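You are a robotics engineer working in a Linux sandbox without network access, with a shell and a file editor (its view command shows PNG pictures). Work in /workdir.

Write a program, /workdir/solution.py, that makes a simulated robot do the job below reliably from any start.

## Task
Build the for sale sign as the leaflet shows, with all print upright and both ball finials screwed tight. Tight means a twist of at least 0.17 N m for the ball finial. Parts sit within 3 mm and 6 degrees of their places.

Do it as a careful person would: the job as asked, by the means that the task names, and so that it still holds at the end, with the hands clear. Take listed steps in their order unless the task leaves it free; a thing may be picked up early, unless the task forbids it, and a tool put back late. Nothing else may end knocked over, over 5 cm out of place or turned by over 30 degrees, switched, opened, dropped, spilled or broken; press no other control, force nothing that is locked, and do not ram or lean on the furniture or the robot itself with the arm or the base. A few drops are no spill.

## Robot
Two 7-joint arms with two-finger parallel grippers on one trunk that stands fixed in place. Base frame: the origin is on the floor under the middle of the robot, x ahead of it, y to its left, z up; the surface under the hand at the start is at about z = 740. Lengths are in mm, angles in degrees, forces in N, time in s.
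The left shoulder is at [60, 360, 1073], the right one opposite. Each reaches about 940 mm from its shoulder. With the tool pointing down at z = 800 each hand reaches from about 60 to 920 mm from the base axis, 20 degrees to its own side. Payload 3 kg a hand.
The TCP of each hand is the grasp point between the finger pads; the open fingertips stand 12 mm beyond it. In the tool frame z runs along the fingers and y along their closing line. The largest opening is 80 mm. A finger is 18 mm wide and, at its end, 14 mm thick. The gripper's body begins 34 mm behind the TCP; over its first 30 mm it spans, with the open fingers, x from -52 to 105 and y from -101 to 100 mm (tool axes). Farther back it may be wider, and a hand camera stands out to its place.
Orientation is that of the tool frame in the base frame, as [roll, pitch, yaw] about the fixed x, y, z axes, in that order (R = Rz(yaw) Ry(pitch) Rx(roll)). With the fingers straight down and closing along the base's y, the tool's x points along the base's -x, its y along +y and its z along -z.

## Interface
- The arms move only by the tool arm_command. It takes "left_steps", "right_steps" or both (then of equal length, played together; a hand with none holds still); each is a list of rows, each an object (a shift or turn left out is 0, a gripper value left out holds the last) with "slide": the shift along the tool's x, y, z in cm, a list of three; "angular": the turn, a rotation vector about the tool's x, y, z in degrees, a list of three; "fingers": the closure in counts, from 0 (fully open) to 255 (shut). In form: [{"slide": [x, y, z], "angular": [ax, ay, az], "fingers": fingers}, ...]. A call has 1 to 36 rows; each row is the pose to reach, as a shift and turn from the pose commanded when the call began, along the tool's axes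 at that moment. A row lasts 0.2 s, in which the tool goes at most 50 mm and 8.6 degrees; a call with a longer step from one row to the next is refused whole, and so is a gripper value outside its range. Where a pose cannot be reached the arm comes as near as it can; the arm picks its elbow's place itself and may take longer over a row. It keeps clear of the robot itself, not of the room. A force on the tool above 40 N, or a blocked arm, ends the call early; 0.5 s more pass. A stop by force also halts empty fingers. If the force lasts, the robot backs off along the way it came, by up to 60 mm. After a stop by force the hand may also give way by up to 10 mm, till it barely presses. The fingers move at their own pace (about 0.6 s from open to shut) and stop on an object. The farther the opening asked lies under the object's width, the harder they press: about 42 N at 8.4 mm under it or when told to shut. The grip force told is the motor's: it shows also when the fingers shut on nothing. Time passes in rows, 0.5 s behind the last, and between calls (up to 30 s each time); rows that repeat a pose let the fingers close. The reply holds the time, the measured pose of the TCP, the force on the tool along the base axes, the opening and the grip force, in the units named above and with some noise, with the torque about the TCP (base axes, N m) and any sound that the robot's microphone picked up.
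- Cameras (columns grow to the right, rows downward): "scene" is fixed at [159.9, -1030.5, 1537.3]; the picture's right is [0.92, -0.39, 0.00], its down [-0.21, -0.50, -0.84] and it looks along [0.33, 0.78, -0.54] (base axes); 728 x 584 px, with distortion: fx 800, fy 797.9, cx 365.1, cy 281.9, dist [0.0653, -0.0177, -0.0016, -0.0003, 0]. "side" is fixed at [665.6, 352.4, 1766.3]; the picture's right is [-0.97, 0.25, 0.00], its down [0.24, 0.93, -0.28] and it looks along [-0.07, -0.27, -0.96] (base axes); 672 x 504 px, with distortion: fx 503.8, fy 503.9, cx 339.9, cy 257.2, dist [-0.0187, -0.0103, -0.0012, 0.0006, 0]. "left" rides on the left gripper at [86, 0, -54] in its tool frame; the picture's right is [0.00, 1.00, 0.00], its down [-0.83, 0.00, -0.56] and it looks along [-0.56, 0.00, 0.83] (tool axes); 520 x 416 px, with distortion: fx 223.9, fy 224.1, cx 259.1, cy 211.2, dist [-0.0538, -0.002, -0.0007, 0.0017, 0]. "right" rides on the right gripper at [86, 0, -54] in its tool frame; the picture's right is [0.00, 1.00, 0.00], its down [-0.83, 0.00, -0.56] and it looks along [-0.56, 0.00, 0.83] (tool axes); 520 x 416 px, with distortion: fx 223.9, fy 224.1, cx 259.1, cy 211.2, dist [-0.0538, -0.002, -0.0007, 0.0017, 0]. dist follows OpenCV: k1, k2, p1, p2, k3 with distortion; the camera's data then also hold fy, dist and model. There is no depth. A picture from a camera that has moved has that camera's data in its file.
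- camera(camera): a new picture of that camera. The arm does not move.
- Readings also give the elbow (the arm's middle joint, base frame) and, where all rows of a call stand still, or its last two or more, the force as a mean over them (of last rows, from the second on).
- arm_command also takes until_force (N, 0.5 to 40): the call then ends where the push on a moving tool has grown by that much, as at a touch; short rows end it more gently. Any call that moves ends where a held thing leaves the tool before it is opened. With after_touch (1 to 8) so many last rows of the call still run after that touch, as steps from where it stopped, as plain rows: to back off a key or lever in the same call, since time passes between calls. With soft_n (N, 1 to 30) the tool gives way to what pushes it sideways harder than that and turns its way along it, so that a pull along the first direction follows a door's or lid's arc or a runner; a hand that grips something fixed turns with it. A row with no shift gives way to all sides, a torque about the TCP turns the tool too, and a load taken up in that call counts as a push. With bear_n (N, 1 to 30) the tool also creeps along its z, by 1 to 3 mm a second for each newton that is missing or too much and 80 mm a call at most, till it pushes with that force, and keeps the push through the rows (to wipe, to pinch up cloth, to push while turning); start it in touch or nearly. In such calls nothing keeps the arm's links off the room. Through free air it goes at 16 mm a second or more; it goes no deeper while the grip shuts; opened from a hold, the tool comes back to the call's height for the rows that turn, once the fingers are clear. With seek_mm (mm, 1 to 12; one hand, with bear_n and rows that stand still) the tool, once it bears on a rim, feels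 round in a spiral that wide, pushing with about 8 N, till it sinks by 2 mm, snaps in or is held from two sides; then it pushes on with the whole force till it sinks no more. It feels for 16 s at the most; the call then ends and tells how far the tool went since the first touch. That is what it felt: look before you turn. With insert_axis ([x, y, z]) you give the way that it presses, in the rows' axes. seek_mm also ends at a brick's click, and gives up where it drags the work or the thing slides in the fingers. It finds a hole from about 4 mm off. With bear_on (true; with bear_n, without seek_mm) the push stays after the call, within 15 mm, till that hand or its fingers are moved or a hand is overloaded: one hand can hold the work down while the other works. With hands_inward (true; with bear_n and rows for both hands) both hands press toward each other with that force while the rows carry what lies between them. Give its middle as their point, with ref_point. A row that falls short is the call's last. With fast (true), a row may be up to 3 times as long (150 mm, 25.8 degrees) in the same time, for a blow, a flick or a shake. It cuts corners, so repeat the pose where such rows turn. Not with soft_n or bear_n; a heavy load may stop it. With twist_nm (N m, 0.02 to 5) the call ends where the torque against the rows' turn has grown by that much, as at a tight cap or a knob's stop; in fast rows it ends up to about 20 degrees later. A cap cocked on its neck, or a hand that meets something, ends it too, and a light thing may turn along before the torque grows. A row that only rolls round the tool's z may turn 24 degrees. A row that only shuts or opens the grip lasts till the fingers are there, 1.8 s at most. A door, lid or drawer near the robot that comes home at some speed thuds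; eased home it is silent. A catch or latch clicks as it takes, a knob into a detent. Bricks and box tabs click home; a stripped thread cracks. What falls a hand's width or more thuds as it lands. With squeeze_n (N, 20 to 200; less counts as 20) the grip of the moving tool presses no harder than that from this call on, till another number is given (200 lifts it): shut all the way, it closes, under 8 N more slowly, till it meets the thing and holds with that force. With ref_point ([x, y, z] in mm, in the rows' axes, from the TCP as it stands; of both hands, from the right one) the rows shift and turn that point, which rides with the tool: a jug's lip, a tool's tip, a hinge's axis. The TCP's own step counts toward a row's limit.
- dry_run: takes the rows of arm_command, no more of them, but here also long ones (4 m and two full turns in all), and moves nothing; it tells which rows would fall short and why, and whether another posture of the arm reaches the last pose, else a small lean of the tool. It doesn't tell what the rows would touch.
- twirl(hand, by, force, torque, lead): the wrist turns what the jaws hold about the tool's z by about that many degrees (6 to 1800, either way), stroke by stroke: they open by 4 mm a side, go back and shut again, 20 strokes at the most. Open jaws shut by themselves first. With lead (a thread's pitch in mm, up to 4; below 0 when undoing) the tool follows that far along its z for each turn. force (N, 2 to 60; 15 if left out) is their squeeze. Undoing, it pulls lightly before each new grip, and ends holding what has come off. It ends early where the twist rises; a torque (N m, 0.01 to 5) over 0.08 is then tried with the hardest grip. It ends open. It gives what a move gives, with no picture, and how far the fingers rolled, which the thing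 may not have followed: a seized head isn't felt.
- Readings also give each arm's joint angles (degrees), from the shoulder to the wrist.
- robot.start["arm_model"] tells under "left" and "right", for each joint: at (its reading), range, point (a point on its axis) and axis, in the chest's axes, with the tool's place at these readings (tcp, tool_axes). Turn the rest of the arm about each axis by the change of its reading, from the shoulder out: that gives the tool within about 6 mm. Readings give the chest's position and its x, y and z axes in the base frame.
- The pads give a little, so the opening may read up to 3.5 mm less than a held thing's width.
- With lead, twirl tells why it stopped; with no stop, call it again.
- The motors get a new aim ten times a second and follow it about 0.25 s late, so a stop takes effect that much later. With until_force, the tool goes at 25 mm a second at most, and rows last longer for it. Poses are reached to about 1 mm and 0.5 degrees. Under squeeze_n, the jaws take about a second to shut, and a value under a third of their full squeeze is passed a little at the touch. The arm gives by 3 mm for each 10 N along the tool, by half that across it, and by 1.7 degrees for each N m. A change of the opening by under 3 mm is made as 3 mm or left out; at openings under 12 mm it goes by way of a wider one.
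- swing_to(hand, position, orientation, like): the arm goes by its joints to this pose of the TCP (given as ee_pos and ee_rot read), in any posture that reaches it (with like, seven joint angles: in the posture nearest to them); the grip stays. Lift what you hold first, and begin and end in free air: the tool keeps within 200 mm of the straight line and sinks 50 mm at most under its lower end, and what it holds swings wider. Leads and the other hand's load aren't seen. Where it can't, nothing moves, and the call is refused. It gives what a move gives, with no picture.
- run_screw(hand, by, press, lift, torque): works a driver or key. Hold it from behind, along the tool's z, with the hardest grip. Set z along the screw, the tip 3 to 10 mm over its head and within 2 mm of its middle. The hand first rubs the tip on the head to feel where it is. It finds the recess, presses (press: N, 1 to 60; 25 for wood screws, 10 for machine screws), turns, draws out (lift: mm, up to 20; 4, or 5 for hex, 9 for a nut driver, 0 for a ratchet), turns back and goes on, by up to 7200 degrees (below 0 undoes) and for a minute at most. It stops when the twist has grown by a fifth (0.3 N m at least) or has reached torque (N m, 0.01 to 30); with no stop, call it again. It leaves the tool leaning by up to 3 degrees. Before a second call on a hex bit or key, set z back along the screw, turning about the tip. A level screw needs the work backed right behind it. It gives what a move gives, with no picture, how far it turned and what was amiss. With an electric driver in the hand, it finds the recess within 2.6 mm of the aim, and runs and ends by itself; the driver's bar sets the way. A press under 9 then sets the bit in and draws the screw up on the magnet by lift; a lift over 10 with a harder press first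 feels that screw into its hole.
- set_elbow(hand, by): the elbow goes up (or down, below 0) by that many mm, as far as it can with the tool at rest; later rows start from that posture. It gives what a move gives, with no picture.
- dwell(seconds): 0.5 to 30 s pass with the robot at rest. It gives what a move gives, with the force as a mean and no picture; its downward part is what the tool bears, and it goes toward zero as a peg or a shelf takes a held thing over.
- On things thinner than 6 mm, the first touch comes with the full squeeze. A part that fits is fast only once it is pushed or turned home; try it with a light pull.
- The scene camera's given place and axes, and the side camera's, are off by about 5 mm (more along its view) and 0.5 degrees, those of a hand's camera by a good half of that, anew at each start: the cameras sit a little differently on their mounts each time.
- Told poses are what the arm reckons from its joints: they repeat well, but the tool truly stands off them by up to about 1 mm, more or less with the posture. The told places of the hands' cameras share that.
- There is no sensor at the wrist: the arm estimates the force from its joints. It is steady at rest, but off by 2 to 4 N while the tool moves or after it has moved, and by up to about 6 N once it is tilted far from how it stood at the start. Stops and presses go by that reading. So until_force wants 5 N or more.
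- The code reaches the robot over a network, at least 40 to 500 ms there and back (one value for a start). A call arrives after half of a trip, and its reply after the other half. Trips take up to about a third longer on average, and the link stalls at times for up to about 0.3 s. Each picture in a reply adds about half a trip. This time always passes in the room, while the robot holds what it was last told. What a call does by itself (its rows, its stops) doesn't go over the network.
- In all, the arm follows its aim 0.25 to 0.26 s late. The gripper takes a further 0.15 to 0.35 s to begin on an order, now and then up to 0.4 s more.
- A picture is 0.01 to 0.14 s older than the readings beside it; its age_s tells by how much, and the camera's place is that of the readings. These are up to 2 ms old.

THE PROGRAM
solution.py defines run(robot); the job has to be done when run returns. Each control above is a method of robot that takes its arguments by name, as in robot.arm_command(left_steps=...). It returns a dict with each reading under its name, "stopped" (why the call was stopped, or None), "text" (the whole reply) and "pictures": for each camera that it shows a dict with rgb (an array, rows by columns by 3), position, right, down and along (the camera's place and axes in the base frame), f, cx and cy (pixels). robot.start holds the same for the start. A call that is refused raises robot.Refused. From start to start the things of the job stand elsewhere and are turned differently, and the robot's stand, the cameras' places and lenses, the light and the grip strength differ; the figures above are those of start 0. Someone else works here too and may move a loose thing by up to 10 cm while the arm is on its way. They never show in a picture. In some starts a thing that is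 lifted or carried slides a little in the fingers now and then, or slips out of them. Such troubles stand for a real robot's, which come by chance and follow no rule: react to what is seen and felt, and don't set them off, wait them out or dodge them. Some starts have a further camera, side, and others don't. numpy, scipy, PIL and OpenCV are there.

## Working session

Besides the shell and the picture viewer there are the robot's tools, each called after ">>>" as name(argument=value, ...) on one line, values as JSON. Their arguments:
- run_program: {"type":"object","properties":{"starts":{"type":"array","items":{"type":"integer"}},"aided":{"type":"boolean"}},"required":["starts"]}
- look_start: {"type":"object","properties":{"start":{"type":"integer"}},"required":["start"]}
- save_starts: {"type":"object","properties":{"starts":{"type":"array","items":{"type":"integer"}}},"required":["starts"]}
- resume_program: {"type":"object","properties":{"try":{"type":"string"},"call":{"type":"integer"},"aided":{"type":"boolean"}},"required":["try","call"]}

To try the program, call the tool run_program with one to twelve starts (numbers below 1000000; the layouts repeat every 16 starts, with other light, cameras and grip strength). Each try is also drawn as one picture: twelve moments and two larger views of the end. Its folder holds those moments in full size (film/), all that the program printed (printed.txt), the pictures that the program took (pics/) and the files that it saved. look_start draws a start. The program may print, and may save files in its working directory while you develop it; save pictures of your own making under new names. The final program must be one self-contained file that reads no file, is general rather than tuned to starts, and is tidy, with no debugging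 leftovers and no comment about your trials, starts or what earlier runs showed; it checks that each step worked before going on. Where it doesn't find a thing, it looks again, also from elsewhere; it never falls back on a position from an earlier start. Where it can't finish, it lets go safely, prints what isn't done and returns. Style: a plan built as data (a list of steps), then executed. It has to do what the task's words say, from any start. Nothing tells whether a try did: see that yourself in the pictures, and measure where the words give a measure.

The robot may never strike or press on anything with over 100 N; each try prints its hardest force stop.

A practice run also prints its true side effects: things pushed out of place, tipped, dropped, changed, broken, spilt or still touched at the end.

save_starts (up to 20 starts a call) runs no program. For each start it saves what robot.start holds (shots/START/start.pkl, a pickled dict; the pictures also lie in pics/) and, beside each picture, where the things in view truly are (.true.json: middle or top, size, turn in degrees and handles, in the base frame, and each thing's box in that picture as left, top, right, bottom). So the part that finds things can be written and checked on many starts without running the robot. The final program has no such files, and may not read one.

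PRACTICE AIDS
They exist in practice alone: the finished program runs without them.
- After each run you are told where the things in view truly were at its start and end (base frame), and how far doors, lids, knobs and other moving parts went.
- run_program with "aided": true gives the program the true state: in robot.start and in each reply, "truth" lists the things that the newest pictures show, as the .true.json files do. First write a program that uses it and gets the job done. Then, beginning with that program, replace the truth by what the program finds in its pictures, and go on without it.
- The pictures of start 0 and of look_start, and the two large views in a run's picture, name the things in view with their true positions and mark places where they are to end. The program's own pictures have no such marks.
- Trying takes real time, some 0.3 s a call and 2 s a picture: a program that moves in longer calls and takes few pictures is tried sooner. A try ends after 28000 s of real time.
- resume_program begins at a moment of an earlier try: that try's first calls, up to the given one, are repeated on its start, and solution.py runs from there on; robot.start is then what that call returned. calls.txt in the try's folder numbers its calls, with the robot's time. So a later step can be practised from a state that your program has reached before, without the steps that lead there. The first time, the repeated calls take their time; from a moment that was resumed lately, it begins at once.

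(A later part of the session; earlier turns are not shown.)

```bash
cd /workdir; cat src/d_planner.py
```

```text
# ---------------------------------------------------------------- choosing grips and ways

TRANSIT = 1100.0        # height of the TCP while an arm swings
FINGER_ROOM = 5.0       # the least by which the fingers open wider than the part
RELAY_COST = 25.0
AWKWARD = 20.0          # a pick that costs more is made early, while there is room for it
LOOSE = ("rail", "holder", "pack", "finial")
NO_BOXES = np.zeros((0, 4, 4))

Grips = namedtuple("Grips", "tools width cost bearing")
Site = namedtuple("Site", "poses costs depth slide")
Reach = namedtuple("Reach", "cost part tool hover perch joints")
Leg = namedtuple("Leg", "cost side width pick place final")


def some(grips, index):
    return Grips(*(values[index] for values in grips))


def grip_spots(low, high):
    """Places for the TCP along one side of a face."""
    middle = (low + high) / 2
    if high - low < 10:
        return middle + np.array([-3.5, 0, 3.5])
    inset = np.array([d for d in (-5, -2, 1, 5, 10) if d < (high - low) / 2])
    offset = np.array([d for d in (-60, -40, -20, -10, 0, 10, 20, 40, 60) if abs(d) < (high - low) / 2 - 12 or d == 0])
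    return np.concatenate([low + inset, high - inset, middle + offset])


@functools.lru_cache(None)
def grips_of(kind):
    """All ways to pinch a kind of thing, as tool poses in its frame."""
    pad = np.array(list(itertools.product(np.linspace(-8, 8, 9), [0], np.linspace(-6, 11, 10))))
    found = []
    for name in kind.pinch:
        k = "xyz".index(name)
        low, high = bounds(kind.boxes[0])
        width, closing = kind.size[k], np.eye(3)[k]
        low[k] = high[k] = (low[k] + high[k]) / 2
        if kind.round:
            low[:2], high[:2] = -3 * (1 - closing[:2]), 3 * (1 - closing[:2])
        if k < 2:
            high[2] = kind.neck
        spots = np.array(list(itertools.product(*([low[i]] if i == k else grip_spots(low[i], high[i]) for i in range(3)))))
        most = np.prod(np.minimum(np.delete(high - low, k) / 19, 1))
        for angle, flip in itertools.product(np.arange(0, 360, 7.5), (1, -1)):
            way = spun(closing * angle) @ np.roll(closing, 1)
            tools = pose(spots, np.c_[np.cross(flip * closing, way), flip * closing, way])
            touch = pad @ tools[0, :3, :3].T + spots[:, None]
            hold = np.minimum(((touch > low - 1e-6) & (touch < high + 1e-6)).all(2).mean(1) / most, 1)
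            lever = np.linalg.norm(spots[:, :2], axis=1)
            cost = 8 * (1 - hold) ** 2 + lever / 25 + 4 * (k == 2)
            for i in np.nonzero(hold > 0.33)[0]:
                found.append((tools[i], width, cost[i], 1000 * k + angle * flip + 400 * (flip > 0)))
    grips = Grips(*map(np.array, zip(*found)))
    return some(grips, clearance(grips.tools[:, None] @ HAND, kind.boxes) > 1)


def shortlist(grips, cost, each=3):
    """Indices of the cheapest few grips for each bearing of the hand."""
    order = np.lexsort((cost, grips.bearing))
    order = order[np.isfinite(cost[order])]
    bearing = grips.bearing[order]
    return order[np.arange(len(order)) - np.searchsorted(bearing, bearing) < each]


def legs(side, grips, picks, places, final, rest=0.0):
    return [Leg(cost + pick.cost + place.cost + rest, side, width, pick, place, final)
            for cost, width, pick, place in zip(grips.cost, grips.width, picks, places) if pick and place]


def cheapest(ways):
    return min(filter(None, ways), key=lambda way: way.cost, default=None)


def site_at(kind, at, depth=0.0, slide=0.0):
    return Site(at @ kind.turns, np.zeros(len(kind.turns)), depth, slide)


def site_of(part):
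    """Where a part is to be picked. A board in the rack has play and may be leaned a little."""
    site = site_at(part.kind, part.pose, part.depth)
    if part.name not in ("strip", "panel", "plate") or not part.depth:
        return site
    leans = np.array([0, -2.5, 2.5, -5, 5])
    poses = (site.poses[:, None] @ pose(rot=turn("x", leans))).reshape(-1, 4, 4)
    return site._replace(poses=poses, costs=np.tile(abs(leans) ** 2 / 2 + abs(leans), len(site.poses)))


def askew(part):
    """Wide grips on a lying round part, with a site at which it counts as turned a little."""
    grips, about = grips_of(part.kind), pose(part.middle())
    lying = part.kind.round and part.pose[2, 2] < 0.5
    grips = some(grips, (grips.width == part.kind.size[1]) & lying)
    poses = about @ pose(rot=turn("z", np.array([-35, -20, 0, 20, 35]))) @ inv(about) @ part.pose
    return grips._replace(width=np.full(len(grips.width), 45.0)), Site(poses, np.array([4, 1, 0, 1, 4]), 0.0, 0.0)


class Planner:
    """Chooses arm, grip and way for each part, among the things as they are known."""

    def __init__(self, chains, things, clutter):
        self.chains, self.things, self.clutter = chains, things, clutter
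        self.done = 0       # how many steps of the plan are done
        self.base = next(thing for thing in things if thing.name == "base")

    def obstacles(self, *but):
        known = [thing.boxes() for thing in self.things if thing.pose is not None and thing not in but]
        return np.concatenate([TABLE_TOP[None], self.clutter, *known])

    def sky(self):
        """A height above all the work."""
        return 12 + max(bounds(thing.boxes())[1][:, 2].max() for thing in self.things if thing.fitted or thing is self.base)

    def seat(self, step):
        return site_at(KINDS[step.part], self.base.pose @ pose(step.seat), step.depth, step.slide)

    def hand_room(self, part, grips, site):
        """For each grip and each pose of the site: the cost for the hand, and the lowest tool pose it may take."""
        tools = site.poses @ grips.tools[:, None]
        cost = np.full(tools.shape[:2], np.inf)
        g, s = np.nonzero((abs(tools[..., 2, 1]) < 0.1) & (tools[..., 2, 2] < -0.45))
        obstacles = self.obstacles(part)
        for lift in np.linspace(0, site.slide, 9 if site.slide else 1):
            raised = moved(tools[g, s], (0, 0, lift))
            gap = clearance(raised[:, None] @ hand_boxes(grips.width[g] + FINGER_ROOM), obstacles, 5.0)
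            free = gap > 0.4
            tilt = np.degrees(np.arccos(-raised[free, 2, 2].clip(-1, 1)))
            slid = 12 * (lift / site.slide) ** 2 if site.slide else 0
            cost[g[free], s[free]] = site.costs[s[free]] + (tilt / 35) ** 2 + (5 - gap[free]) ** 2 / 6 + slid
            tools[g[free], s[free]] = raised[free]
            g, s = g[~free], s[~free]
        return cost, tools

    def stretch(self, side, tools):
        slack = self.chains[side].slack(tools)
        return np.where(slack > 3, np.maximum(0, 30 - slack) ** 2 / 100, np.inf)

    def perches(self, side, hovers):
        """Poses high above the hover poses, drawn in as far as the arm's reach needs."""
        chain = self.chains[side]
        perches = hovers.copy()
        perches[:, 2, 3] = np.maximum(TRANSIT, hovers[:, 2, 3] + 50)
        inward = unit((chain.shoulder - perches[:, :3, 3]) * (1, 1, 0))
        perches[:, :3, 3] += inward * np.clip(25 - chain.slack(perches), 0, 70)[:, None]
        return perches

    def arm_room(self, side, tools, hovers, obstacles):
        """The strain of an arm that comes down from its perch over the hover to the tool pose, with perch and posture."""
        chain = self.chains[side]
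        joints, strain = chain.solve(tools)
        gap = link_clearance(chain, joints, obstacles)
        strain += np.where(gap > 6, (30 - gap) ** 2 / 50, np.inf)
        perches = self.perches(side, hovers)
        for higher in (hovers, perches):
            ok = np.isfinite(strain)
            upper, more = chain.solve(higher[ok], joints[ok])
            more[abs(upper - joints[ok]).max(1, initial=0) > 50] = np.inf
            joints[ok], strain[ok] = upper, np.maximum(strain[ok], more)
        return strain, perches, joints

    def reaches(self, side, part, grips, site, cost, tools):
        """The best way for one arm to the site with each grip (None where it has none)."""
        cost = cost + self.stretch(side, tools)
        g, s = np.nonzero(np.isfinite(cost))
        low = tools[g, s]
        held = low @ inv(grips.tools[g])
        foot = np.minimum(bounds(held @ part.kind.boxes[0])[0][:, 2], bounds(low[:, None] @ hand_boxes(0))[0][..., 2].min(1))
        hovers = pose(np.outer(np.maximum(self.sky() - foot, 20), UP)) @ low
        strain, perches, joints = self.arm_room(side, low, hovers, self.obstacles(part))
        total = cost[g, s] + strain
        best = [None] * len(cost)
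        for i in np.argsort(-total):
            if np.isfinite(total[i]):
                best[g[i]] = Reach(total[i], site.poses[s[i]], low[i], hovers[i], perches[i], joints[i])
        return best

    def options(self, side, part, grips, sites, rooms):
        """The promising grips with which one arm reaches all of the sites, and its ways to each."""
        guess = grips.cost + sum((cost + self.stretch(side, tools)).min(1) for cost, tools in rooms)
        index = shortlist(grips, guess)
        ways = [self.reaches(side, part, some(grips, index), site, cost[index], tools[index])
                for site, (cost, tools) in zip(sites, rooms)]
        good = [i for i, row in enumerate(zip(*ways)) if all(row)]
        return some(grips, index[good]), [[way[i] for i in good] for way in ways]

    def picks(self, part):
        """For each arm, the grips with which it can take a part from where it is, and its ways there."""
        grips, site = grips_of(part.kind), site_of(part)
        room = self.hand_room(part, grips, site)
        return {side: self.options(side, part, grips, [site], [room]) for side in self.chains}

    def ease(self, part):
        """The cost of the easiest way to take a part."""
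        return min((way.cost for _, (ways,) in self.picks(part).values() for way in ways), default=np.inf)

    def fetch(self, part):
        """A leg that pinches a lying round part askew and slides it nearer over the table; or None."""
        grips, site = askew(part)
        found = []
        for side, chain in self.chains.items():
            chosen, (picks,) = self.options(side, part, grips, [site], [self.hand_room(part, grips, site)])
            inward = unit((chain.shoulder - part.middle()) * (1, 1, 0))
            for cost, pick in zip(chosen.cost, picks):
                for length in (50, 25):
                    end = moved(pick.tool, length * inward + UP)
                    load = np.concatenate([end @ hand_boxes(50), moved(part.boxes(), length * inward + UP)])
                    if clearance(load[None], self.obstacles(part)[1:])[0] > 3:
                        place = pick._replace(tool=end, part=moved(part.pose, length * inward))
                        found.append(Leg(cost + pick.cost + 100 / length, side, 45.0, pick, place, False))
        return cheapest(found)

    def relays(self, part, keep_free):
        """Sites on the bare table where a part may be set down to be taken anew."""
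        kind = part.kind
        obstacles = np.concatenate([self.obstacles(part)[1:], keep_free])
        spots = np.array(list(itertools.product(range(400, 761, 30), range(-450, 451, 30), [TABLE])))
        room = clearance(pose(spots)[:, None] @ block((2, 2, 100)), obstacles, kind.size.max() / 2 + 80)
        rests = [np.eye(3)] + ([] if part.pose[2, 2] > 0.9 else [turn("y", 90)])
        for y in (0, np.clip(part.pose[1, 3], -300, 300)):
            spot = spots[(room - np.linalg.norm(spots[:, :2] - (540, y), axis=1) / 5).argmax()]
            room[np.linalg.norm(spots - spot, axis=1) < 100] = -np.inf
            for rest in rests:
                for yaw in np.arange(0, 360 if rest[2, 2] < 0.9 else 360 / len(kind.turns), 45):
                    at = kind.resting(turn("z", yaw) @ rest, *spot[:2])
                    if clearance((at @ kind.boxes)[None], obstacles, 25.0)[0] > 20:
                        yield site_at(kind, at)

    def ways(self, side, part, grips, site):
        return self.reaches(side, part, grips, site, *self.hand_room(part, grips, site))

    def detours(self, part, starts, later, goal, keep_free=NO_BOXES):
        """Legs to the table from which a second leg, among the things as they will be later, leads to the goal."""
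        grips, twin = grips_of(part.kind), later.things[self.things.index(part)]
        arrival = later.hand_room(twin, grips, goal)
        ends = {side: later.options(side, twin, grips, [goal], [arrival]) for side in self.chains}
        for relay in self.relays(part, keep_free):
            onward = [leg.cost for side, (chosen, (places,)) in ends.items()
                      for leg in legs(side, chosen, later.ways(side, twin, chosen, relay), places, True)]
            if onward:
                for side, (chosen, (picks,)) in starts.items():
                    yield from legs(side, chosen, picks, self.ways(side, part, chosen, relay), False, RELAY_COST + min(onward))

    def route(self, part, goal):
        """The first leg of a part's way to its goal, or None."""
        grips, sites = grips_of(part.kind), [site_of(part), goal]
        rooms = [self.hand_room(part, grips, site) for site in sites]
        found = []
        for side in self.chains:
            chosen, (picks, places) = self.options(side, part, grips, sites, rooms)
            found += legs(side, chosen, picks, places, True)
        if part.kind.stands and (not found or cheapest(found).cost > RELAY_COST + 10):
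            found += self.detours(part, self.picks(part), self, goal)
        return cheapest(found)

    def onward(self, part, side, grip, width, goal):
        """The leg that is left for a part that an arm holds, or None."""
        held = Grips(grip[None], np.array([width]), np.zeros(1), np.zeros(1))
        here = [Reach(0.0, *[None] * 5)]
        direct = cheapest(legs(side, held, here, self.ways(side, part, held, goal), True))
        return direct or cheapest(self.detours(part, {side: (held, [here])}, self, goal))

    def spare(self, name):
        return [thing for thing in self.things if thing.name == name and not thing.fitted]

    def choose(self, step):
        """The part for a step that is the easiest to bring, and its first leg."""
        routes = [(part, self.route(part, self.seat(step))) for part in self.spare(step.part)]
        return min(routes, key=lambda route: route[1].cost if route[1] else np.inf)

    def upright_reach(self, part, at, height):
        """Side and way for a hand that comes straight down on a part, with room to turn round its axis."""
        tools = at @ pose((0, 0, height), pointing(np.arange(0, 360, 15.0)))
        found = []
        for side, chain in self.chains.items():
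            hovers = moved(tools, (0, 0, 45))
            strain, perches, joints = self.arm_room(side, tools, hovers, self.obstacles(part))
            cost = strain + self.stretch(side, tools) + ((joints[:, 6] - (chain.low[6] + chain.high[6]) / 2) / 60) ** 2
            i = cost.argmin()
            found.append((side, Reach(cost[i], at, tools[i], hovers[i], perches[i], joints[i])))
        return min(found, key=lambda way: way[1].cost)

    def ahead(self, at, count, left=None):
        """The table as it will be with the base at this pose, once the first steps of the plan are done."""
        later = Planner(self.chains, [copy.copy(thing) for thing in self.things], self.clutter)
        later.base.pose = at
        for step in PLAN[self.done:count]:
            if isinstance(step, Fit):
                part = next(twin for thing, twin in zip(self.things, later.things)
                            if twin.name == step.part and not twin.fitted and thing is not left)
                part.pose, part.fitted = at @ pose(step.seat), True
        return later

    def sweep(self, goal):
        return np.array([between(self.base.pose, goal, part) for part in np.linspace(0, 1, 7)]) @ self.base.kind.boxes[0]

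    def outlook(self, part, at):
        """The table as it will be when a part has its turn, with the base at this pose, and the part's seat."""
        count = max(count for count, step in enumerate(PLAN) if isinstance(step, Fit) and step.part == part.name)
        later = self.ahead(at, count, part)
        return later, later.seat(PLAN[count])

    def loose(self):
        return [thing for thing in self.things if thing.name in LOOSE and not thing.fitted and thing.pose is not None]

    def hemmed_in(self, at):
        """The loose parts that will be hard to get at when their turn comes, with the base at this pose."""
        laters = [(part, self.outlook(part, at)[0]) for part in self.loose()]
        return [part for part, later in laters if later.ease(later.things[self.things.index(part)]) > AWKWARD]

    def hauls(self, goal):
        """Ways for both hands, each on a rod, to slide the base to a pose; or None."""
        path = np.array([between(self.base.pose, goal, part) for part in np.linspace(0, 1, 4)])
        yaws, leans = np.array(list(itertools.product(range(0, 360, 15), (0, -20, -40, 20)))).T
        obstacles, pairs = self.obstacles(self.base), []
        for rods in (RODS, RODS[::-1]):
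            found = []
            for (side, chain), x in zip(self.chains.items(), rods):
                tools = path[:, None] @ pose((x, 40, 160), pointing(yaws, leans))
                hovers = moved(tools[0], (0, 0, 60))
                cost, perches, joints = self.arm_room(side, tools[0], hovers, obstacles)
                hands, postures = tools[:, :, None] @ hand_boxes(40), [joints]
                for tool, hand in zip(tools, hands):
                    now, strain = chain.solve(tool, postures[-1])
                    blocked = (clearance(hand, obstacles) < 5) | (abs(now - postures[-1]).max(1) > 50)
                    cost = np.where(blocked, np.inf, np.maximum(cost, strain + self.stretch(side, tool)))
                    postures.append(now)
                found.append([(Reach(cost[i] + abs(leans[i]) / 40, goal, tools[0, i], hovers[i], perches[i], joints[i]),
                               hands[0, i], link_balls(chain, np.array(postures)[:, i]))
                              for i in np.argsort(cost)[:30] if cost[i] < 15])
            pairs += itertools.product(*found)
        for (left, hand, (a, radii)), (right, other, (b, _)) in sorted(pairs, key=lambda pair: pair[0][0].cost + pair[1][0].cost):
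            links = np.linalg.norm(a[:, :, None] - b[:, None], axis=-1) - radii[:, None] - radii
            if links.min() > 50 and clearance(hand[None], other, 50.0)[0] > 40:
                return dict(zip(self.chains, (left, right)))
        return None


class Siting:
    """Finds the nearest place for the base at which the arms reach every seat."""

    def __init__(self, planner):
        self.planner = planner
        self.loose = planner.loose()
        fixed = [thing for thing in planner.things if thing not in self.loose]
        self.fixed = Planner(planner.chains, fixed, planner.clutter).obstacles(planner.base)[1:]
        self.bare = planner.ahead(planner.base.pose, 0)
        for thing, twin in zip(planner.things, self.bare.things):
            twin.pose = twin.pose if thing in fixed else None
        self.tries = {count: self.worth_trying(count) for count, step in enumerate(PLAN) if isinstance(step, Fit)}
        self.tests = [functools.partial(self.seating, count) for count in range(len(PLAN))]
        for part in self.loose:
            if self.bare.ease(part) > AWKWARD:
                self.tests.append(functools.partial(self.taking, part, self.worth_taking(part)))

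    def worth_trying(self, count):
        """Arms and grips for a step, each with the price of getting the part into that grip."""
        step, now = PLAN[count], self.planner
        later = now.ahead(now.base.pose, count)
        part = later.spare(step.part)[0]
        sign = Planner(now.chains, [thing for thing in later.things if thing.fitted or thing is later.base], NO_BOXES)

        def fitting(grips):
            return some(grips, shortlist(grips, grips.cost + sign.hand_room(part, grips, sign.seat(step))[0].min(1), 1))
        relayed = [(side, fitting(grips_of(part.kind))) for side in now.chains] if part.kind.stands else []
        if not part.depth or step.part == "strip":
            return [(*way, 0.0) for way in relayed]
        direct = [(side, fitting(grips), 0.0) for side, (grips, _) in later.picks(part).items()]
        return direct + [(*way, 12.0) for way in relayed]

    def worth_taking(self, part):
        """Arms, grips and sites with which a loose part could be taken if the base and the posts were gone."""
        free = self.bare.ahead(moved(self.bare.base.pose, (0, 0, -500)), 2)
        found = []
        for grips, site, price in ((grips_of(part.kind), site_of(part), 0.0), (*askew(part), 5.0)):
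            room = free.hand_room(part, grips, site)
            found += [(side, free.options(side, part, grips, [site], [room])[0], site, price) for side in free.chains]
        return found

    def taking(self, part, tries, at):
        """The cost of taking a hemmed-in part before or after the posts are up."""
        laters = [self.bare.ahead(at, count) for count in (0, 2)]
        return min([100.0] + [price + way.cost for later in laters for side, grips, site, price in tries
                              for way in later.ways(side, part, grips, site) if way])

    def seating(self, count, at):
        """The cost of a step of the plan."""
        step, later = PLAN[count], self.bare.ahead(at, count)
        if isinstance(step, Screw):
            return 2 * later.upright_reach(None, at @ pose(step.seat), 21)[1].cost
        part, cost = later.spare(step.part)[0], np.inf
        for side, grips, price in self.tries[count]:
            if cost > 8 + price:
                ways = later.ways(side, part, grips, later.seat(step))
                cost = min([cost] + [price + own + way.cost for own, way in zip(grips.cost, ways) if way])
        return cost

    def burden(self, at, limit):
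        """How awkward the job is with the base at a pose; inf from the limit on."""
        total = 0.0
        for index, test in enumerate(self.tests):
            total += max(0.0, test(at) - 8)
            if total >= limit:
                self.tests.insert(0, self.tests.pop(index))
                return np.inf
        return total

    def best(self):
        """The pose for the base and the ways for the hands to slide it there (None if it stays)."""
        start = self.planner.base.pose
        best, least = (start, None), min(self.burden(start, 200.0), 200.0)
        moves = np.array(list(itertools.product(range(-240, 61, 30), range(-180, 181, 30), range(-90, 91, 15))), float)
        parts = np.linspace(0, 1, 7)[1:, None, None] * moves
        shifts = start[:3, 3] + parts * (1, 1, 0)
        paths = pose(shifts, turn("z", parts[..., 2]) @ start[:3, :3]).swapaxes(0, 1)
        sweeps = paths @ self.planner.base.kind.boxes[0]
        price = 35 + np.hypot(moves[:, 0], moves[:, 1]) / 15 + abs(moves[:, 2]) / 6
        for part in self.loose:
            price += 10 * (clearance(sweeps, part.boxes(), 20.0) < 15)
        price[clearance(sweeps, self.fixed, 15.0) < 12] = np.inf
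        for index in np.argsort(price)[:500]:
            if price[index] >= least:
                break
            cost = price[index] + self.burden(paths[index, -1], least - price[index])
            hauls = self.planner.hauls(paths[index, -1]) if cost < least else None
            if hauls:
                best, least = (paths[index, -1], hauls), cost
        return best
```

```bash
cd /workdir; cat src/e_views.py src/f_finding.py
```

```text
# ---------------------------------------------------------------- pictures

PALM = box((-15, 13), (-104, 104), (-70, -34))
TABLE_SPOTS = np.array(list(itertools.product(range(330, 900, 8), range(-560, 560, 8), [TABLE])))

# Each colour as ranges of redness, blueness and brightness: logarithms, measured against the table top.
COLOURS = {
    "foreign": ((0.06, 9), (-9, 9), (-9, 9)),
    "wood": ((0.05, 0.21), (-0.3, -0.06), (-1.2, 9)),
    "black": ((-0.28, -0.03), (0.12, 0.4), (-9, -0.55)),
    "grey": ((-0.22, -0.02), (0.09, 0.38), (-1.2, 0.25)),
    "white": ((-0.22, -0.02), (0.1, 0.38), (-0.4, 9)),
    "navy": ((-0.4, 0.02), (0.36, 9), (-9, 0)),
    "red": ((0.36, 9), (-0.2, 0.3), (-9, 9)),
    "green": ((-9, -0.2), (-0.4, 0.08), (-9, 9)),
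    "teal": ((-9, -0.32), (0.1, 0.5), (-9, 9)),
    "yellow": ((-0.05, 0.16), (-9, -0.4), (-9, 9)),
    "gold": ((0.02, 0.26), (-1.1, -0.33), (-1.4, 9)),
    "orange": ((0.22, 0.55), (-9, -0.22), (-9, 9)),
}
SOFTNESS = (0.05, 0.05, 0.2)


class View:
    """A picture of a hand camera. `mounts` holds how each camera truly sits on its hand.

    Colours are measured against the table top, or, where too little of it is seen, against table_tone.
    """

    def __init__(self, picture, side, tool, opening, mounts, known=NO_BOXES, table_tone=None):
        self.side, self.tool, self.mounts = side, tool, mounts
        left, _, right = np.linalg.svd(np.array([picture[key] for key in ("right", "down", "along")]).T)
        self.told = pose(picture["position"], left @ right)
        self.focal = np.array([picture["f"], picture.get("fy", picture["f"])])
        self.centre = np.array([picture["cx"], picture["cy"]])
        self.lens = picture.get("dist", np.zeros(5))
        self.rgb = cv2.GaussianBlur(picture["rgb"].astype(np.float32), (0, 0), 0.6)
        self.free = np.ones(self.rgb.shape[:2], np.uint8)
        self.free = 1 - cv2.dilate(self.cover(tool @ np.array([*hand_boxes(opening)[:6], PALM])), np.ones((7, 7)))
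        red, green, blue = np.moveaxis(np.log(self.rgb + 8), -1, 0)
        tones = np.dstack([red - green, blue - green, (red + green + blue) / 3])
        spots = self.project(TABLE_SPOTS)
        spots = spots[self.sees(spots) & (self.sample(self.cover(known), spots) == 0)]
        self.table_tone = np.median(self.sample(tones, spots), 0) if len(spots) > 150 or table_tone is None else table_tone
        self.tones = tones - self.table_tone
        self.tones[..., 1] -= 0.2 * self.tones[..., 2].clip(0)
        self.maps = {}

    def camera(self):
        return self.told @ self.mounts[self.side]

    def project(self, points):
        """Pixels of points, also well outside the picture."""
        local = (points - self.camera()[:3, 3]) @ self.camera()[:3, :3]
        x, y = np.moveaxis(local[..., :2] / np.maximum(local[..., 2:], 1e-3), -1, 0)
        k1, k2, p1, p2, k3 = self.lens
        r2 = np.minimum(x * x + y * y, 3.0)
        gain = 1 + r2 * (k1 + r2 * (k2 + r2 * k3))
        near = r2 < 3
        bent = np.stack([x * gain + near * (2 * p1 * x * y + p2 * (r2 + 2 * x * x)),
                         y * gain + near * (2 * p2 * x * y + p1 * (r2 + 2 * y * y))], -1)
        return np.clip(bent * self.focal + self.centre, -5000, 5000)

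    def sample(self, image, pixels, smooth=cv2.INTER_LINEAR):
        """Values of an image at pixels; 0 outside of it."""
        rows = pixels.reshape(-1, 2).astype(np.float32)
        rows = np.pad(rows, ((0, -len(rows) % 512 or 512), (0, 0))).reshape(-1, 512, 2)
        values = cv2.remap(image, rows, None, smooth).reshape(-1, *image.shape[2:])
        return values[:pixels.size // 2].reshape(pixels.shape[:-1] + image.shape[2:])

    def sees(self, pixels):
        return self.sample(self.free, pixels, cv2.INTER_NEAREST) > 0

    def colour(self, name):
        """How much each pixel is of a colour, from 0 to 1."""
        if name not in self.maps:
            low, high = np.array(COLOURS[name], np.float32).T
            inside = np.minimum(self.tones - low, high - self.tones) / np.float32(SOFTNESS)
            self.maps[name] = (inside.min(-1) / 2 + 0.5).clip(0, 1)
        return self.maps[name]

    def cover(self, boxes):
        """The pixels that boxes take up."""
        mask = np.zeros(self.rgb.shape[:2], np.uint8)
        for one in boxes:
            corners = carry(one, CORNERS)
            points = corners[:, None] + np.linspace(0, 0.5, 5)[:, None, None, None] * (corners - corners[:, None])
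            cv2.fillConvexPoly(mask, cv2.convexHull(self.project(points.reshape(-1, 3)).round().astype(np.int32)), 1)
        return mask


# ---------------------------------------------------------------- fitting shapes to pictures

MOUNT_PLAY = np.array([2.5, 2.5, 5, 0.35, 0.35, 0.35])      # by how much a camera may sit off its told pose


def twisted(twist, pivot):
    """The motion of a shift and a turn (six numbers) about a pivot pose."""
    return pivot @ pose(twist[:3], spun(twist[3:])) @ inv(pivot)


def hidden(eye, points, boxes):
    """Which points lie in or behind any of the boxes."""
    into = inv(boxes)
    start = into[:, :3, :3] @ eye + into[:, :3, 3]
    way = np.einsum("bij,nj->nbi", into[:, :3, :3], points - eye) + 1e-9
    one, other = (-1 - start) / way, (1 - start) / way
    return (np.minimum(one, other).max(-1).clip(0) < np.maximum(one, other).min(-1).clip(None, 1)).any(1)


class Outline:
    """Points along the contour of a thing and the rims of its holes, as far as one view shows them."""

    def __init__(self, view, kind, at, others):
        self.view, self.colour = view, kind.colour
        eye = view.camera()[:3, 3]
        local_eye = carry(inv(at), eye)
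        loops = []
        for solid in kind.solids:
            rays = solid - local_eye
            axes = np.linalg.svd(unit(rays), full_matrices=False)[2]
            loops.append(solid[cv2.convexHull(np.float32(rays @ axes[1:].T / (rays @ axes[:1].T)), returnPoints=False)[:, 0]])
        loops += [mark for mark in kind.marks if unit(local_eye - mark.mean(0))[2] > 0.35]
        starts, ends = np.vstack(loops), np.vstack([np.roll(loop, -1, 0) for loop in loops])
        loop = np.repeat(np.arange(len(loops)), [len(loop) for loop in loops])
        length = np.linalg.norm(view.project(carry(at, ends)) - view.project(carry(at, starts)), axis=1)
        number = np.clip(length / 2.5, 1, 80).astype(int)
        edge = np.repeat(np.arange(len(number)), number)
        along = (np.concatenate([np.arange(n) for n in number]) + 0.5) / number[edge]
        own = starts[edge] + along[:, None] * (ends - starts)[edge]
        points, loop = carry(at, own), loop[edge]
        pixels = view.project(points)
        normals = unit(view.project(carry(at, own + 0.5 * unit(ends - starts)[edge])) - pixels)[:, ::-1] * (1, -1)
        inward = view.project(carry(at, own + 0.02 * (np.array([one.mean(0) for one in loops])[loop] - own))) - pixels
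        normals *= -np.sign((normals * inward).sum(1))[:, None]
        keep = view.sees(pixels + 3 * normals) & view.sees(pixels - 3 * normals) & ~hidden(eye, points, others)
        for index in range(len(kind.solids)):
            hull = pixels[loop == index].astype(np.float32)
            for i in np.nonzero(keep & (loop != index) & (loop < len(kind.solids)))[0]:
                keep[i] = cv2.pointPolygonTest(hull, tuple(pixels[i]), True) < -1
        self.own, self.points, self.pixels, self.normals, self.edge = (v[keep] for v in (own, points, pixels, normals, edge))
        self.contour = loop[keep] < len(kind.solids)
        self.weight = np.minimum(length / number / 2.5, 1)[self.edge]
        self.share = keep.mean()

    def across(self, image, offsets):
        return self.view.sample(image, self.pixels[:, None] + offsets[:, None] * self.normals[:, None])

    def contrast(self, offsets):
        """How much more the picture is of the thing's colour within an edge so far out than beyond it."""
        tint, light = self.view.colour(self.colour), np.ascontiguousarray(self.view.tones[..., 2])
        rim = (3 * (self.across(light, offsets + 1.5) - self.across(light, offsets - 1.5))).clip(-1, 1)
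        return np.where(self.contour[:, None], self.across(tint, offsets - 1.2) - self.across(tint, offsets + 2.6), rim)

    def edges(self, reach):
        """How far out the picture's edges lie, and how clear they are."""
        offsets = np.arange(-reach - 0.5, reach + 0.6, 0.5)
        slope = np.linalg.norm(self.across(self.view.rgb, offsets + 0.5) - self.across(self.view.rgb, offsets - 0.5), axis=2)
        near = (abs(np.subtract.outer(*[np.arange(len(slope))] * 2)) < 3) & np.equal.outer(self.edge, self.edge)
        slope, gate = (near @ values / near.sum(1, keepdims=True) for values in (slope, 0.25 + self.contrast(offsets).clip(0)))
        peak = (slope[:, 1:-1] >= slope[:, :-2]) & (slope[:, 1:-1] > slope[:, 2:])
        merit = peak * (slope ** 0.5 * gate * np.exp(-(offsets / reach) ** 2))[:, 1:-1]
        rows, best = np.arange(len(slope)), merit.argmax(1) + 1
        before, top, after = (slope[rows, best + i] for i in (-1, 0, 1))
        found = offsets[best] + (0.25 * (after - before) / np.maximum(2 * top - before - after, 1e-6)).clip(-0.3, 0.3)
        return found, peak.any(1) * self.weight * np.minimum(top / 20, 1) * np.minimum(gate[rows, best], 1)

    def shifts(self, motions):
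        """How far out the points move in the picture with each of some small motions."""
        return np.array([((self.view.project(carry(motion, self.points)) - self.pixels) * self.normals).sum(1)
                         for motion in motions]).T


class Match:
    """The pose of a thing, fitted to pictures.

    play: by how much it may be off along and about the axes of a pivot (level and through its middle, if not given).
    """

    def __init__(self, kind, at, views, others, play=(20, 20, 0, 0, 0, 20), pivot=None):
        self.kind, self.pose, self.views, self.others = kind, at, views, others
        self.pivot = pose((at @ kind.boxes[0])[:3, 3]) if pivot is None else pivot
        self.play = np.diag(play)[np.nonzero(play)].astype(float)

    def outlines(self):
        outlines = (Outline(view, self.kind, self.pose, self.others) for view in self.views)
        return [outline for outline in outlines if outline.weight.sum() > 3]

    def shifts(self, outline):
        return 50 * outline.shifts([twisted(twist / 50, self.pivot) for twist in self.play])

    def move(self, amounts):
        motion = twisted(amounts @ self.play, self.pivot)
        self.pose, self.pivot = motion @ self.pose, moved(self.pivot, carry(motion, self.pivot[:3, 3]) - self.pivot[:3, 3])

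    def slide(self, span=1.0):
        """Tries poses all over the play and takes the one at which the colours agree best."""
        outlines, offsets = self.outlines(), np.arange(-24, 24.1, 0.5)
        if outlines:
            grid = np.linspace(-span, span, int(2200 ** (1 / len(self.play))) // 2 * 2 + 1)
            trials = np.array(list(itertools.product(grid, repeat=len(self.play))), np.float32)
            score = -0.5 * np.linalg.norm(trials, axis=1)
            for outline in outlines:
                index = (trials @ np.float32(2 * self.shifts(outline).T) + 48.5).astype(int).clip(0, 96)
                score += outline.contrast(offsets)[np.arange(index.shape[1]), index] @ outline.weight
            self.move(trials[score.argmax()])
        return self

    def alone(self, outline):
        """How far out the edges lie if the thing is fitted to this one view by itself, and how surely."""
        own = Match(self.kind, self.pose, [outline.view], self.others, (16, 16, 0, 0, 0, 4)).slide().slide(0.3).snap()
        return outline.shifts([own.pose @ inv(self.pose)])[:, 0], outline.weight * max(own.score(), 0) * own.agreement ** 4

    def snap(self, mounts=None):
        """Draws the outline onto the edges in the pictures. Given the cameras' mounts, it fits these along."""
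        count, done = len(self.play), np.zeros(len(self.play) + 13)
        columns = {"right": slice(count, count + 6), "left": slice(count + 6, count + 12)} if mounts else {}
        for reach in (10.0, 4.0, 3.0, 2.0, 2.0, 2.0) if mounts else (3.0, 2.0, 2.0):
            rows, offsets, weights = [np.zeros((0, count + 13))], [[]], [[]]
            for outline in self.outlines():
                row = np.zeros((len(outline.own), count + 13))
                row[:, :count], row[:, -1] = self.shifts(outline), 0.15 * outline.contour
                if mounts:
                    nudges = [twisted(-twist / 10, outline.view.camera()) for twist in np.diag(MOUNT_PLAY)]
                    row[:, columns[outline.view.side]] = 10 * outline.shifts(nudges)
                offset, weight = self.alone(outline) if reach > 4 else outline.edges(reach)
                rows, offsets, weights = rows + [row], offsets + [offset], weights + [weight]
            rows, offsets, weights = (np.concatenate(values) for values in (rows, offsets, weights))
            for side, column in columns.items():
                done[column] = np.r_[mounts[side][:3, 3], rotvec(mounts[side][:3, :3])] / MOUNT_PLAY
            step = np.zeros(count + 13)
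            for scale in max(reach / 2, 1) * np.array([1.5, 1.0, 0.6, 0.4, 0.4]):
                trust = weights / (1 + ((offsets - rows @ step) / scale) ** 2)
                self.information = rows.T @ (trust[:, None] * rows) + np.eye(count + 13)
                step = np.linalg.solve(self.information, rows.T @ (trust * offsets) - done)
            done[:count] += step[:count]
            self.move(step[:count])
            for side, column in columns.items():
                mounts[side] = mounts[side] @ twisted(step[column] * MOUNT_PLAY, np.eye(4))
        self.agreement = (weights * (abs(offsets - rows @ step) < 0.8)).sum() / max(weights.sum(), 1)
        return self

    def score(self):
        """How well the pictures show the thing at this pose: about 0 if it is not there, up to 1."""
        outlines = self.outlines()
        total = sum(outline.contrast(np.zeros(1))[:, 0] @ outline.weight for outline in outlines)
        return total / (sum(outline.weight.sum() for outline in outlines) + 3)


# ---------------------------------------------------------------- searching the table

CELL = 3.0
WORK_AREA = np.array([(325.0, -640.0), (1080.0, 530.0)])
SEEN = 0.15             # the least score at which a thing counts as seen


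def floor_plan(views, colour, height, known, area):
    """How much each cell of a level plane is of a colour, in the mean of the views. Known things are left out."""
    x, y = np.meshgrid(*(np.arange(low, high, CELL) for low, high in area.T), indexing="ij")
    cells = np.dstack([x, y, np.full(x.shape, height)])
    total, weight = np.zeros(x.shape), np.full(x.shape, 0.2)
    for view in views:
        pixels = view.project(cells)
        clear = view.sample(view.free & (1 - cv2.dilate(view.cover(known), np.ones((3, 3)))), pixels, cv2.INTER_NEAREST)
        clear = clear * np.minimum(400 / np.linalg.norm(cells - view.camera()[:3, 3], axis=-1), 1.3) ** 3
        total += clear * view.sample(view.colour(colour), pixels)
        weight += clear
    return cells, np.float32(total / weight)


def search(kind, rest, views, known, others, area=WORK_AREA, tries=4):
    """The likeliest poses of a thing that rests so, anywhere and turned any way: matches, the best first."""
    low, high = bounds(rest @ kind.boxes[0])
    height = min(carry(rest, np.vstack(kind.solids))[:, 2].mean() + 0.15 * (high - low)[2], high[2])
    height = low[2] if kind is KINDS["leaflet"] else height
    cells, plan = floor_plan(views, kind.colour, height, known, area)
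    half = (high - low)[:2] / 2
    span = np.arange(-int(np.hypot(*half) / CELL) - 6, int(np.hypot(*half) / CELL) + 7) * CELL
    yaws, responses = np.arange(0, 180, 7.5 if half.max() > 30 else 22.5), []
    for yaw in yaws:
        beyond = abs(np.dstack(np.meshgrid(span, span, indexing="ij")) @ turn("z", yaw)[:2, :2]) - half
        within = beyond.max(-1) < 1
        flanks = [(abs(beyond[..., k] - 11) < 5) & (beyond[..., 1 - k] < 5) for k in (0, 1)]
        template = within / within.sum() - sum(flank / flank.sum() for flank in flanks) / 2
        responses.append(cv2.filter2D(plan ** 1.5, -1, template, borderType=cv2.BORDER_REPLICATE))
    best, found = np.max(responses, 0), []
    for _ in range(tries):
        i, j = np.unravel_index(best.argmax(), best.shape)
        if best[i, j] < 0.1:
            break
        best[np.linalg.norm(cells - cells[i, j], axis=-1) < max(25, 0.7 * half.max())] = 0
        yaw = yaws[np.argmax([response[i, j] for response in responses])]
        for flip in (0,) if len(kind.turns) > 1 and rest[2, 2] > 0.9 else (0, 180):
            at = flat(*cells[i, j, :2], 0, yaw + flip) @ moved(rest, -(low + high) / 2 * (1, 1, 0))
            leeway = max(12, half.max() / 5)
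            match = Match(kind, at, views, others, (leeway, leeway, 0, 0, 0, np.clip(900 / half.max(), 8, 25)))
            found.append(match.slide().slide(0.7).slide(0.25).snap())
    return sorted(found, key=lambda match: -match.score())


def clutter_in(views, known):
    """Boxes round the other things that lie on the table, band by band."""
    cells, plan = floor_plan(views, "foreign", TABLE + 25, known, WORK_AREA)
    solid = ndimage.binary_opening(plan > 0.8, iterations=3)
    boxes = []
    for first in range(0, len(solid), 20):
        band = solid[first:first + 20]
        labels, count = ndimage.label(ndimage.binary_closing(np.pad(band.any(0), 9), iterations=8)[9:-9])
        for label in range(1, count + 1):
            x, y, _ = cells[first:first + 20][band & (labels == label)].T
            boxes.append(box((x.min() - 4, x.max() + 4), (y.min() - 4, y.max() + 4), (TABLE, TABLE + 45)))
    return np.array(boxes).reshape(-1, 4, 4)


class Scene:
    """What is known about the things on the table."""

    def __init__(self):
        names = ["base", "rack", "stand", "leaflet"] + [step.part for step in PLAN if isinstance(step, Fit)]
        self.things = [Thing(name) for name in names]
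        for thing in self.named(*KEPT):
            thing.holder = self.named(KEPT[thing.name][0])[0]
        self.base, self.clutter = self.things[0], NO_BOXES
        self.mounts = {"left": np.eye(4), "right": np.eye(4)}

    def named(self, *names):
        return [thing for name in names for thing in self.things if thing.name == name]

    def boxes(self, *but):
        return np.concatenate([NO_BOXES] + [thing.boxes() for thing in self.things if thing.pose is not None and thing not in but])

    def match(self, thing, views, at=None, **options):
        return Match(thing.kind, thing.pose if at is None else at, views, self.boxes(thing), **options)

    def has_room(self, thing, at):
        return clearance((at @ thing.kind.boxes[:1])[None], self.boxes(thing))[0] > -5

    def find(self, thing, views, area=WORK_AREA):
        """Looks for a thing that rests on the table in its usual way, and for all that it holds."""
        contents = [other for other in self.things if other.holder is thing]
        rot = {"finial": turn("y", 90), "leaflet": turn("x", LEAFLET_LEAN)}.get(thing.name, np.eye(3))
        for one in thing, *contents:
            one.pose = None
        for match in search(thing.kind, thing.kind.resting(rot), views, self.boxes(), self.boxes(), area):
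            if match.score() > SEEN and self.has_room(thing, match.pose):
                thing.pose = match.pose
                if sum(self.find_kept(one, views) - SEEN for one in contents) >= 0:
                    return True
                for one in thing, *contents:
                    one.pose = None
        return False

    def find_kept(self, thing, views):
        """Puts a thing in that free place of its holder at which it is seen best; returns how well."""
        holder, foot = thing.holder, KEPT[thing.name][1]
        taken = [other.pose[:2, 3] for other in self.things if other.holder is holder and other.pose is not None]
        places = [holder.pose @ pose((x, y, foot)) for x, y in PLACES[holder.name]]
        places = [at for at in places if all(np.linalg.norm(at[:2, 3] - other) > 20 for other in taken)]
        scores = [self.match(thing, views, at, play=(2, 2, 0, 0, 0, 0)).slide().score() for at in places]
        thing.pose, thing.depth = places[np.argmax(scores)], holder.kind.size[2] - foot
        return max(scores)

    def calibrate(self, views):
        """Fits the base and the cameras' mounts to the views together; tells whether they all agree."""
        self.mounts.update(left=np.eye(4), right=np.eye(4))
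        match = self.match(self.base, views).snap(self.mounts)
        self.base.pose = match.pose
        return match.agreement > 0.85

    def survey(self, views, *names):
        """Looks for those of the named things that have not been found yet; returns what is still missing."""
        for thing in self.named(*names):
            if thing.pose is None:
                self.find(thing, views)
        return [thing.name for thing in self.named(*names) if thing.pose is None]

    def strays(self, view, *but):
        """The loose things and holders that a view should show, and does not."""
        found = []
        for thing in self.things:
            if thing.pose is not None and not thing.fitted and not thing.holder and thing not in but and thing.name != "leaflet":
                match = self.match(thing, [view], play=(4, 4, 0, 0, 0, 0))
                near = np.linalg.norm(thing.middle() - view.camera()[:3, 3]) < 560
                if near and any(outline.share > 0.5 for outline in match.outlines()) and match.slide().score() < SEEN:
                    found.append(thing)
        return found

    def refine(self, thing, views, play=6.0):
        """The best match for a thing near the place at which it is known to be."""
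        about = pose(thing.middle())
        flips = (0, 180) if thing.kind.round and thing.pose[2, 2] < 0.5 else (0,)
        twist = 0 if thing.kind.round and len(flips) == 1 else min(12, 60 * play / thing.kind.size.max())
        matches = [self.match(thing, views, about @ flat(0, 0, 0, flip) @ inv(about) @ thing.pose, play=(play, play, 0, 0, 0, twist))
                   for flip in flips]
        return max((match.slide().snap() for match in matches), key=Match.score)
```

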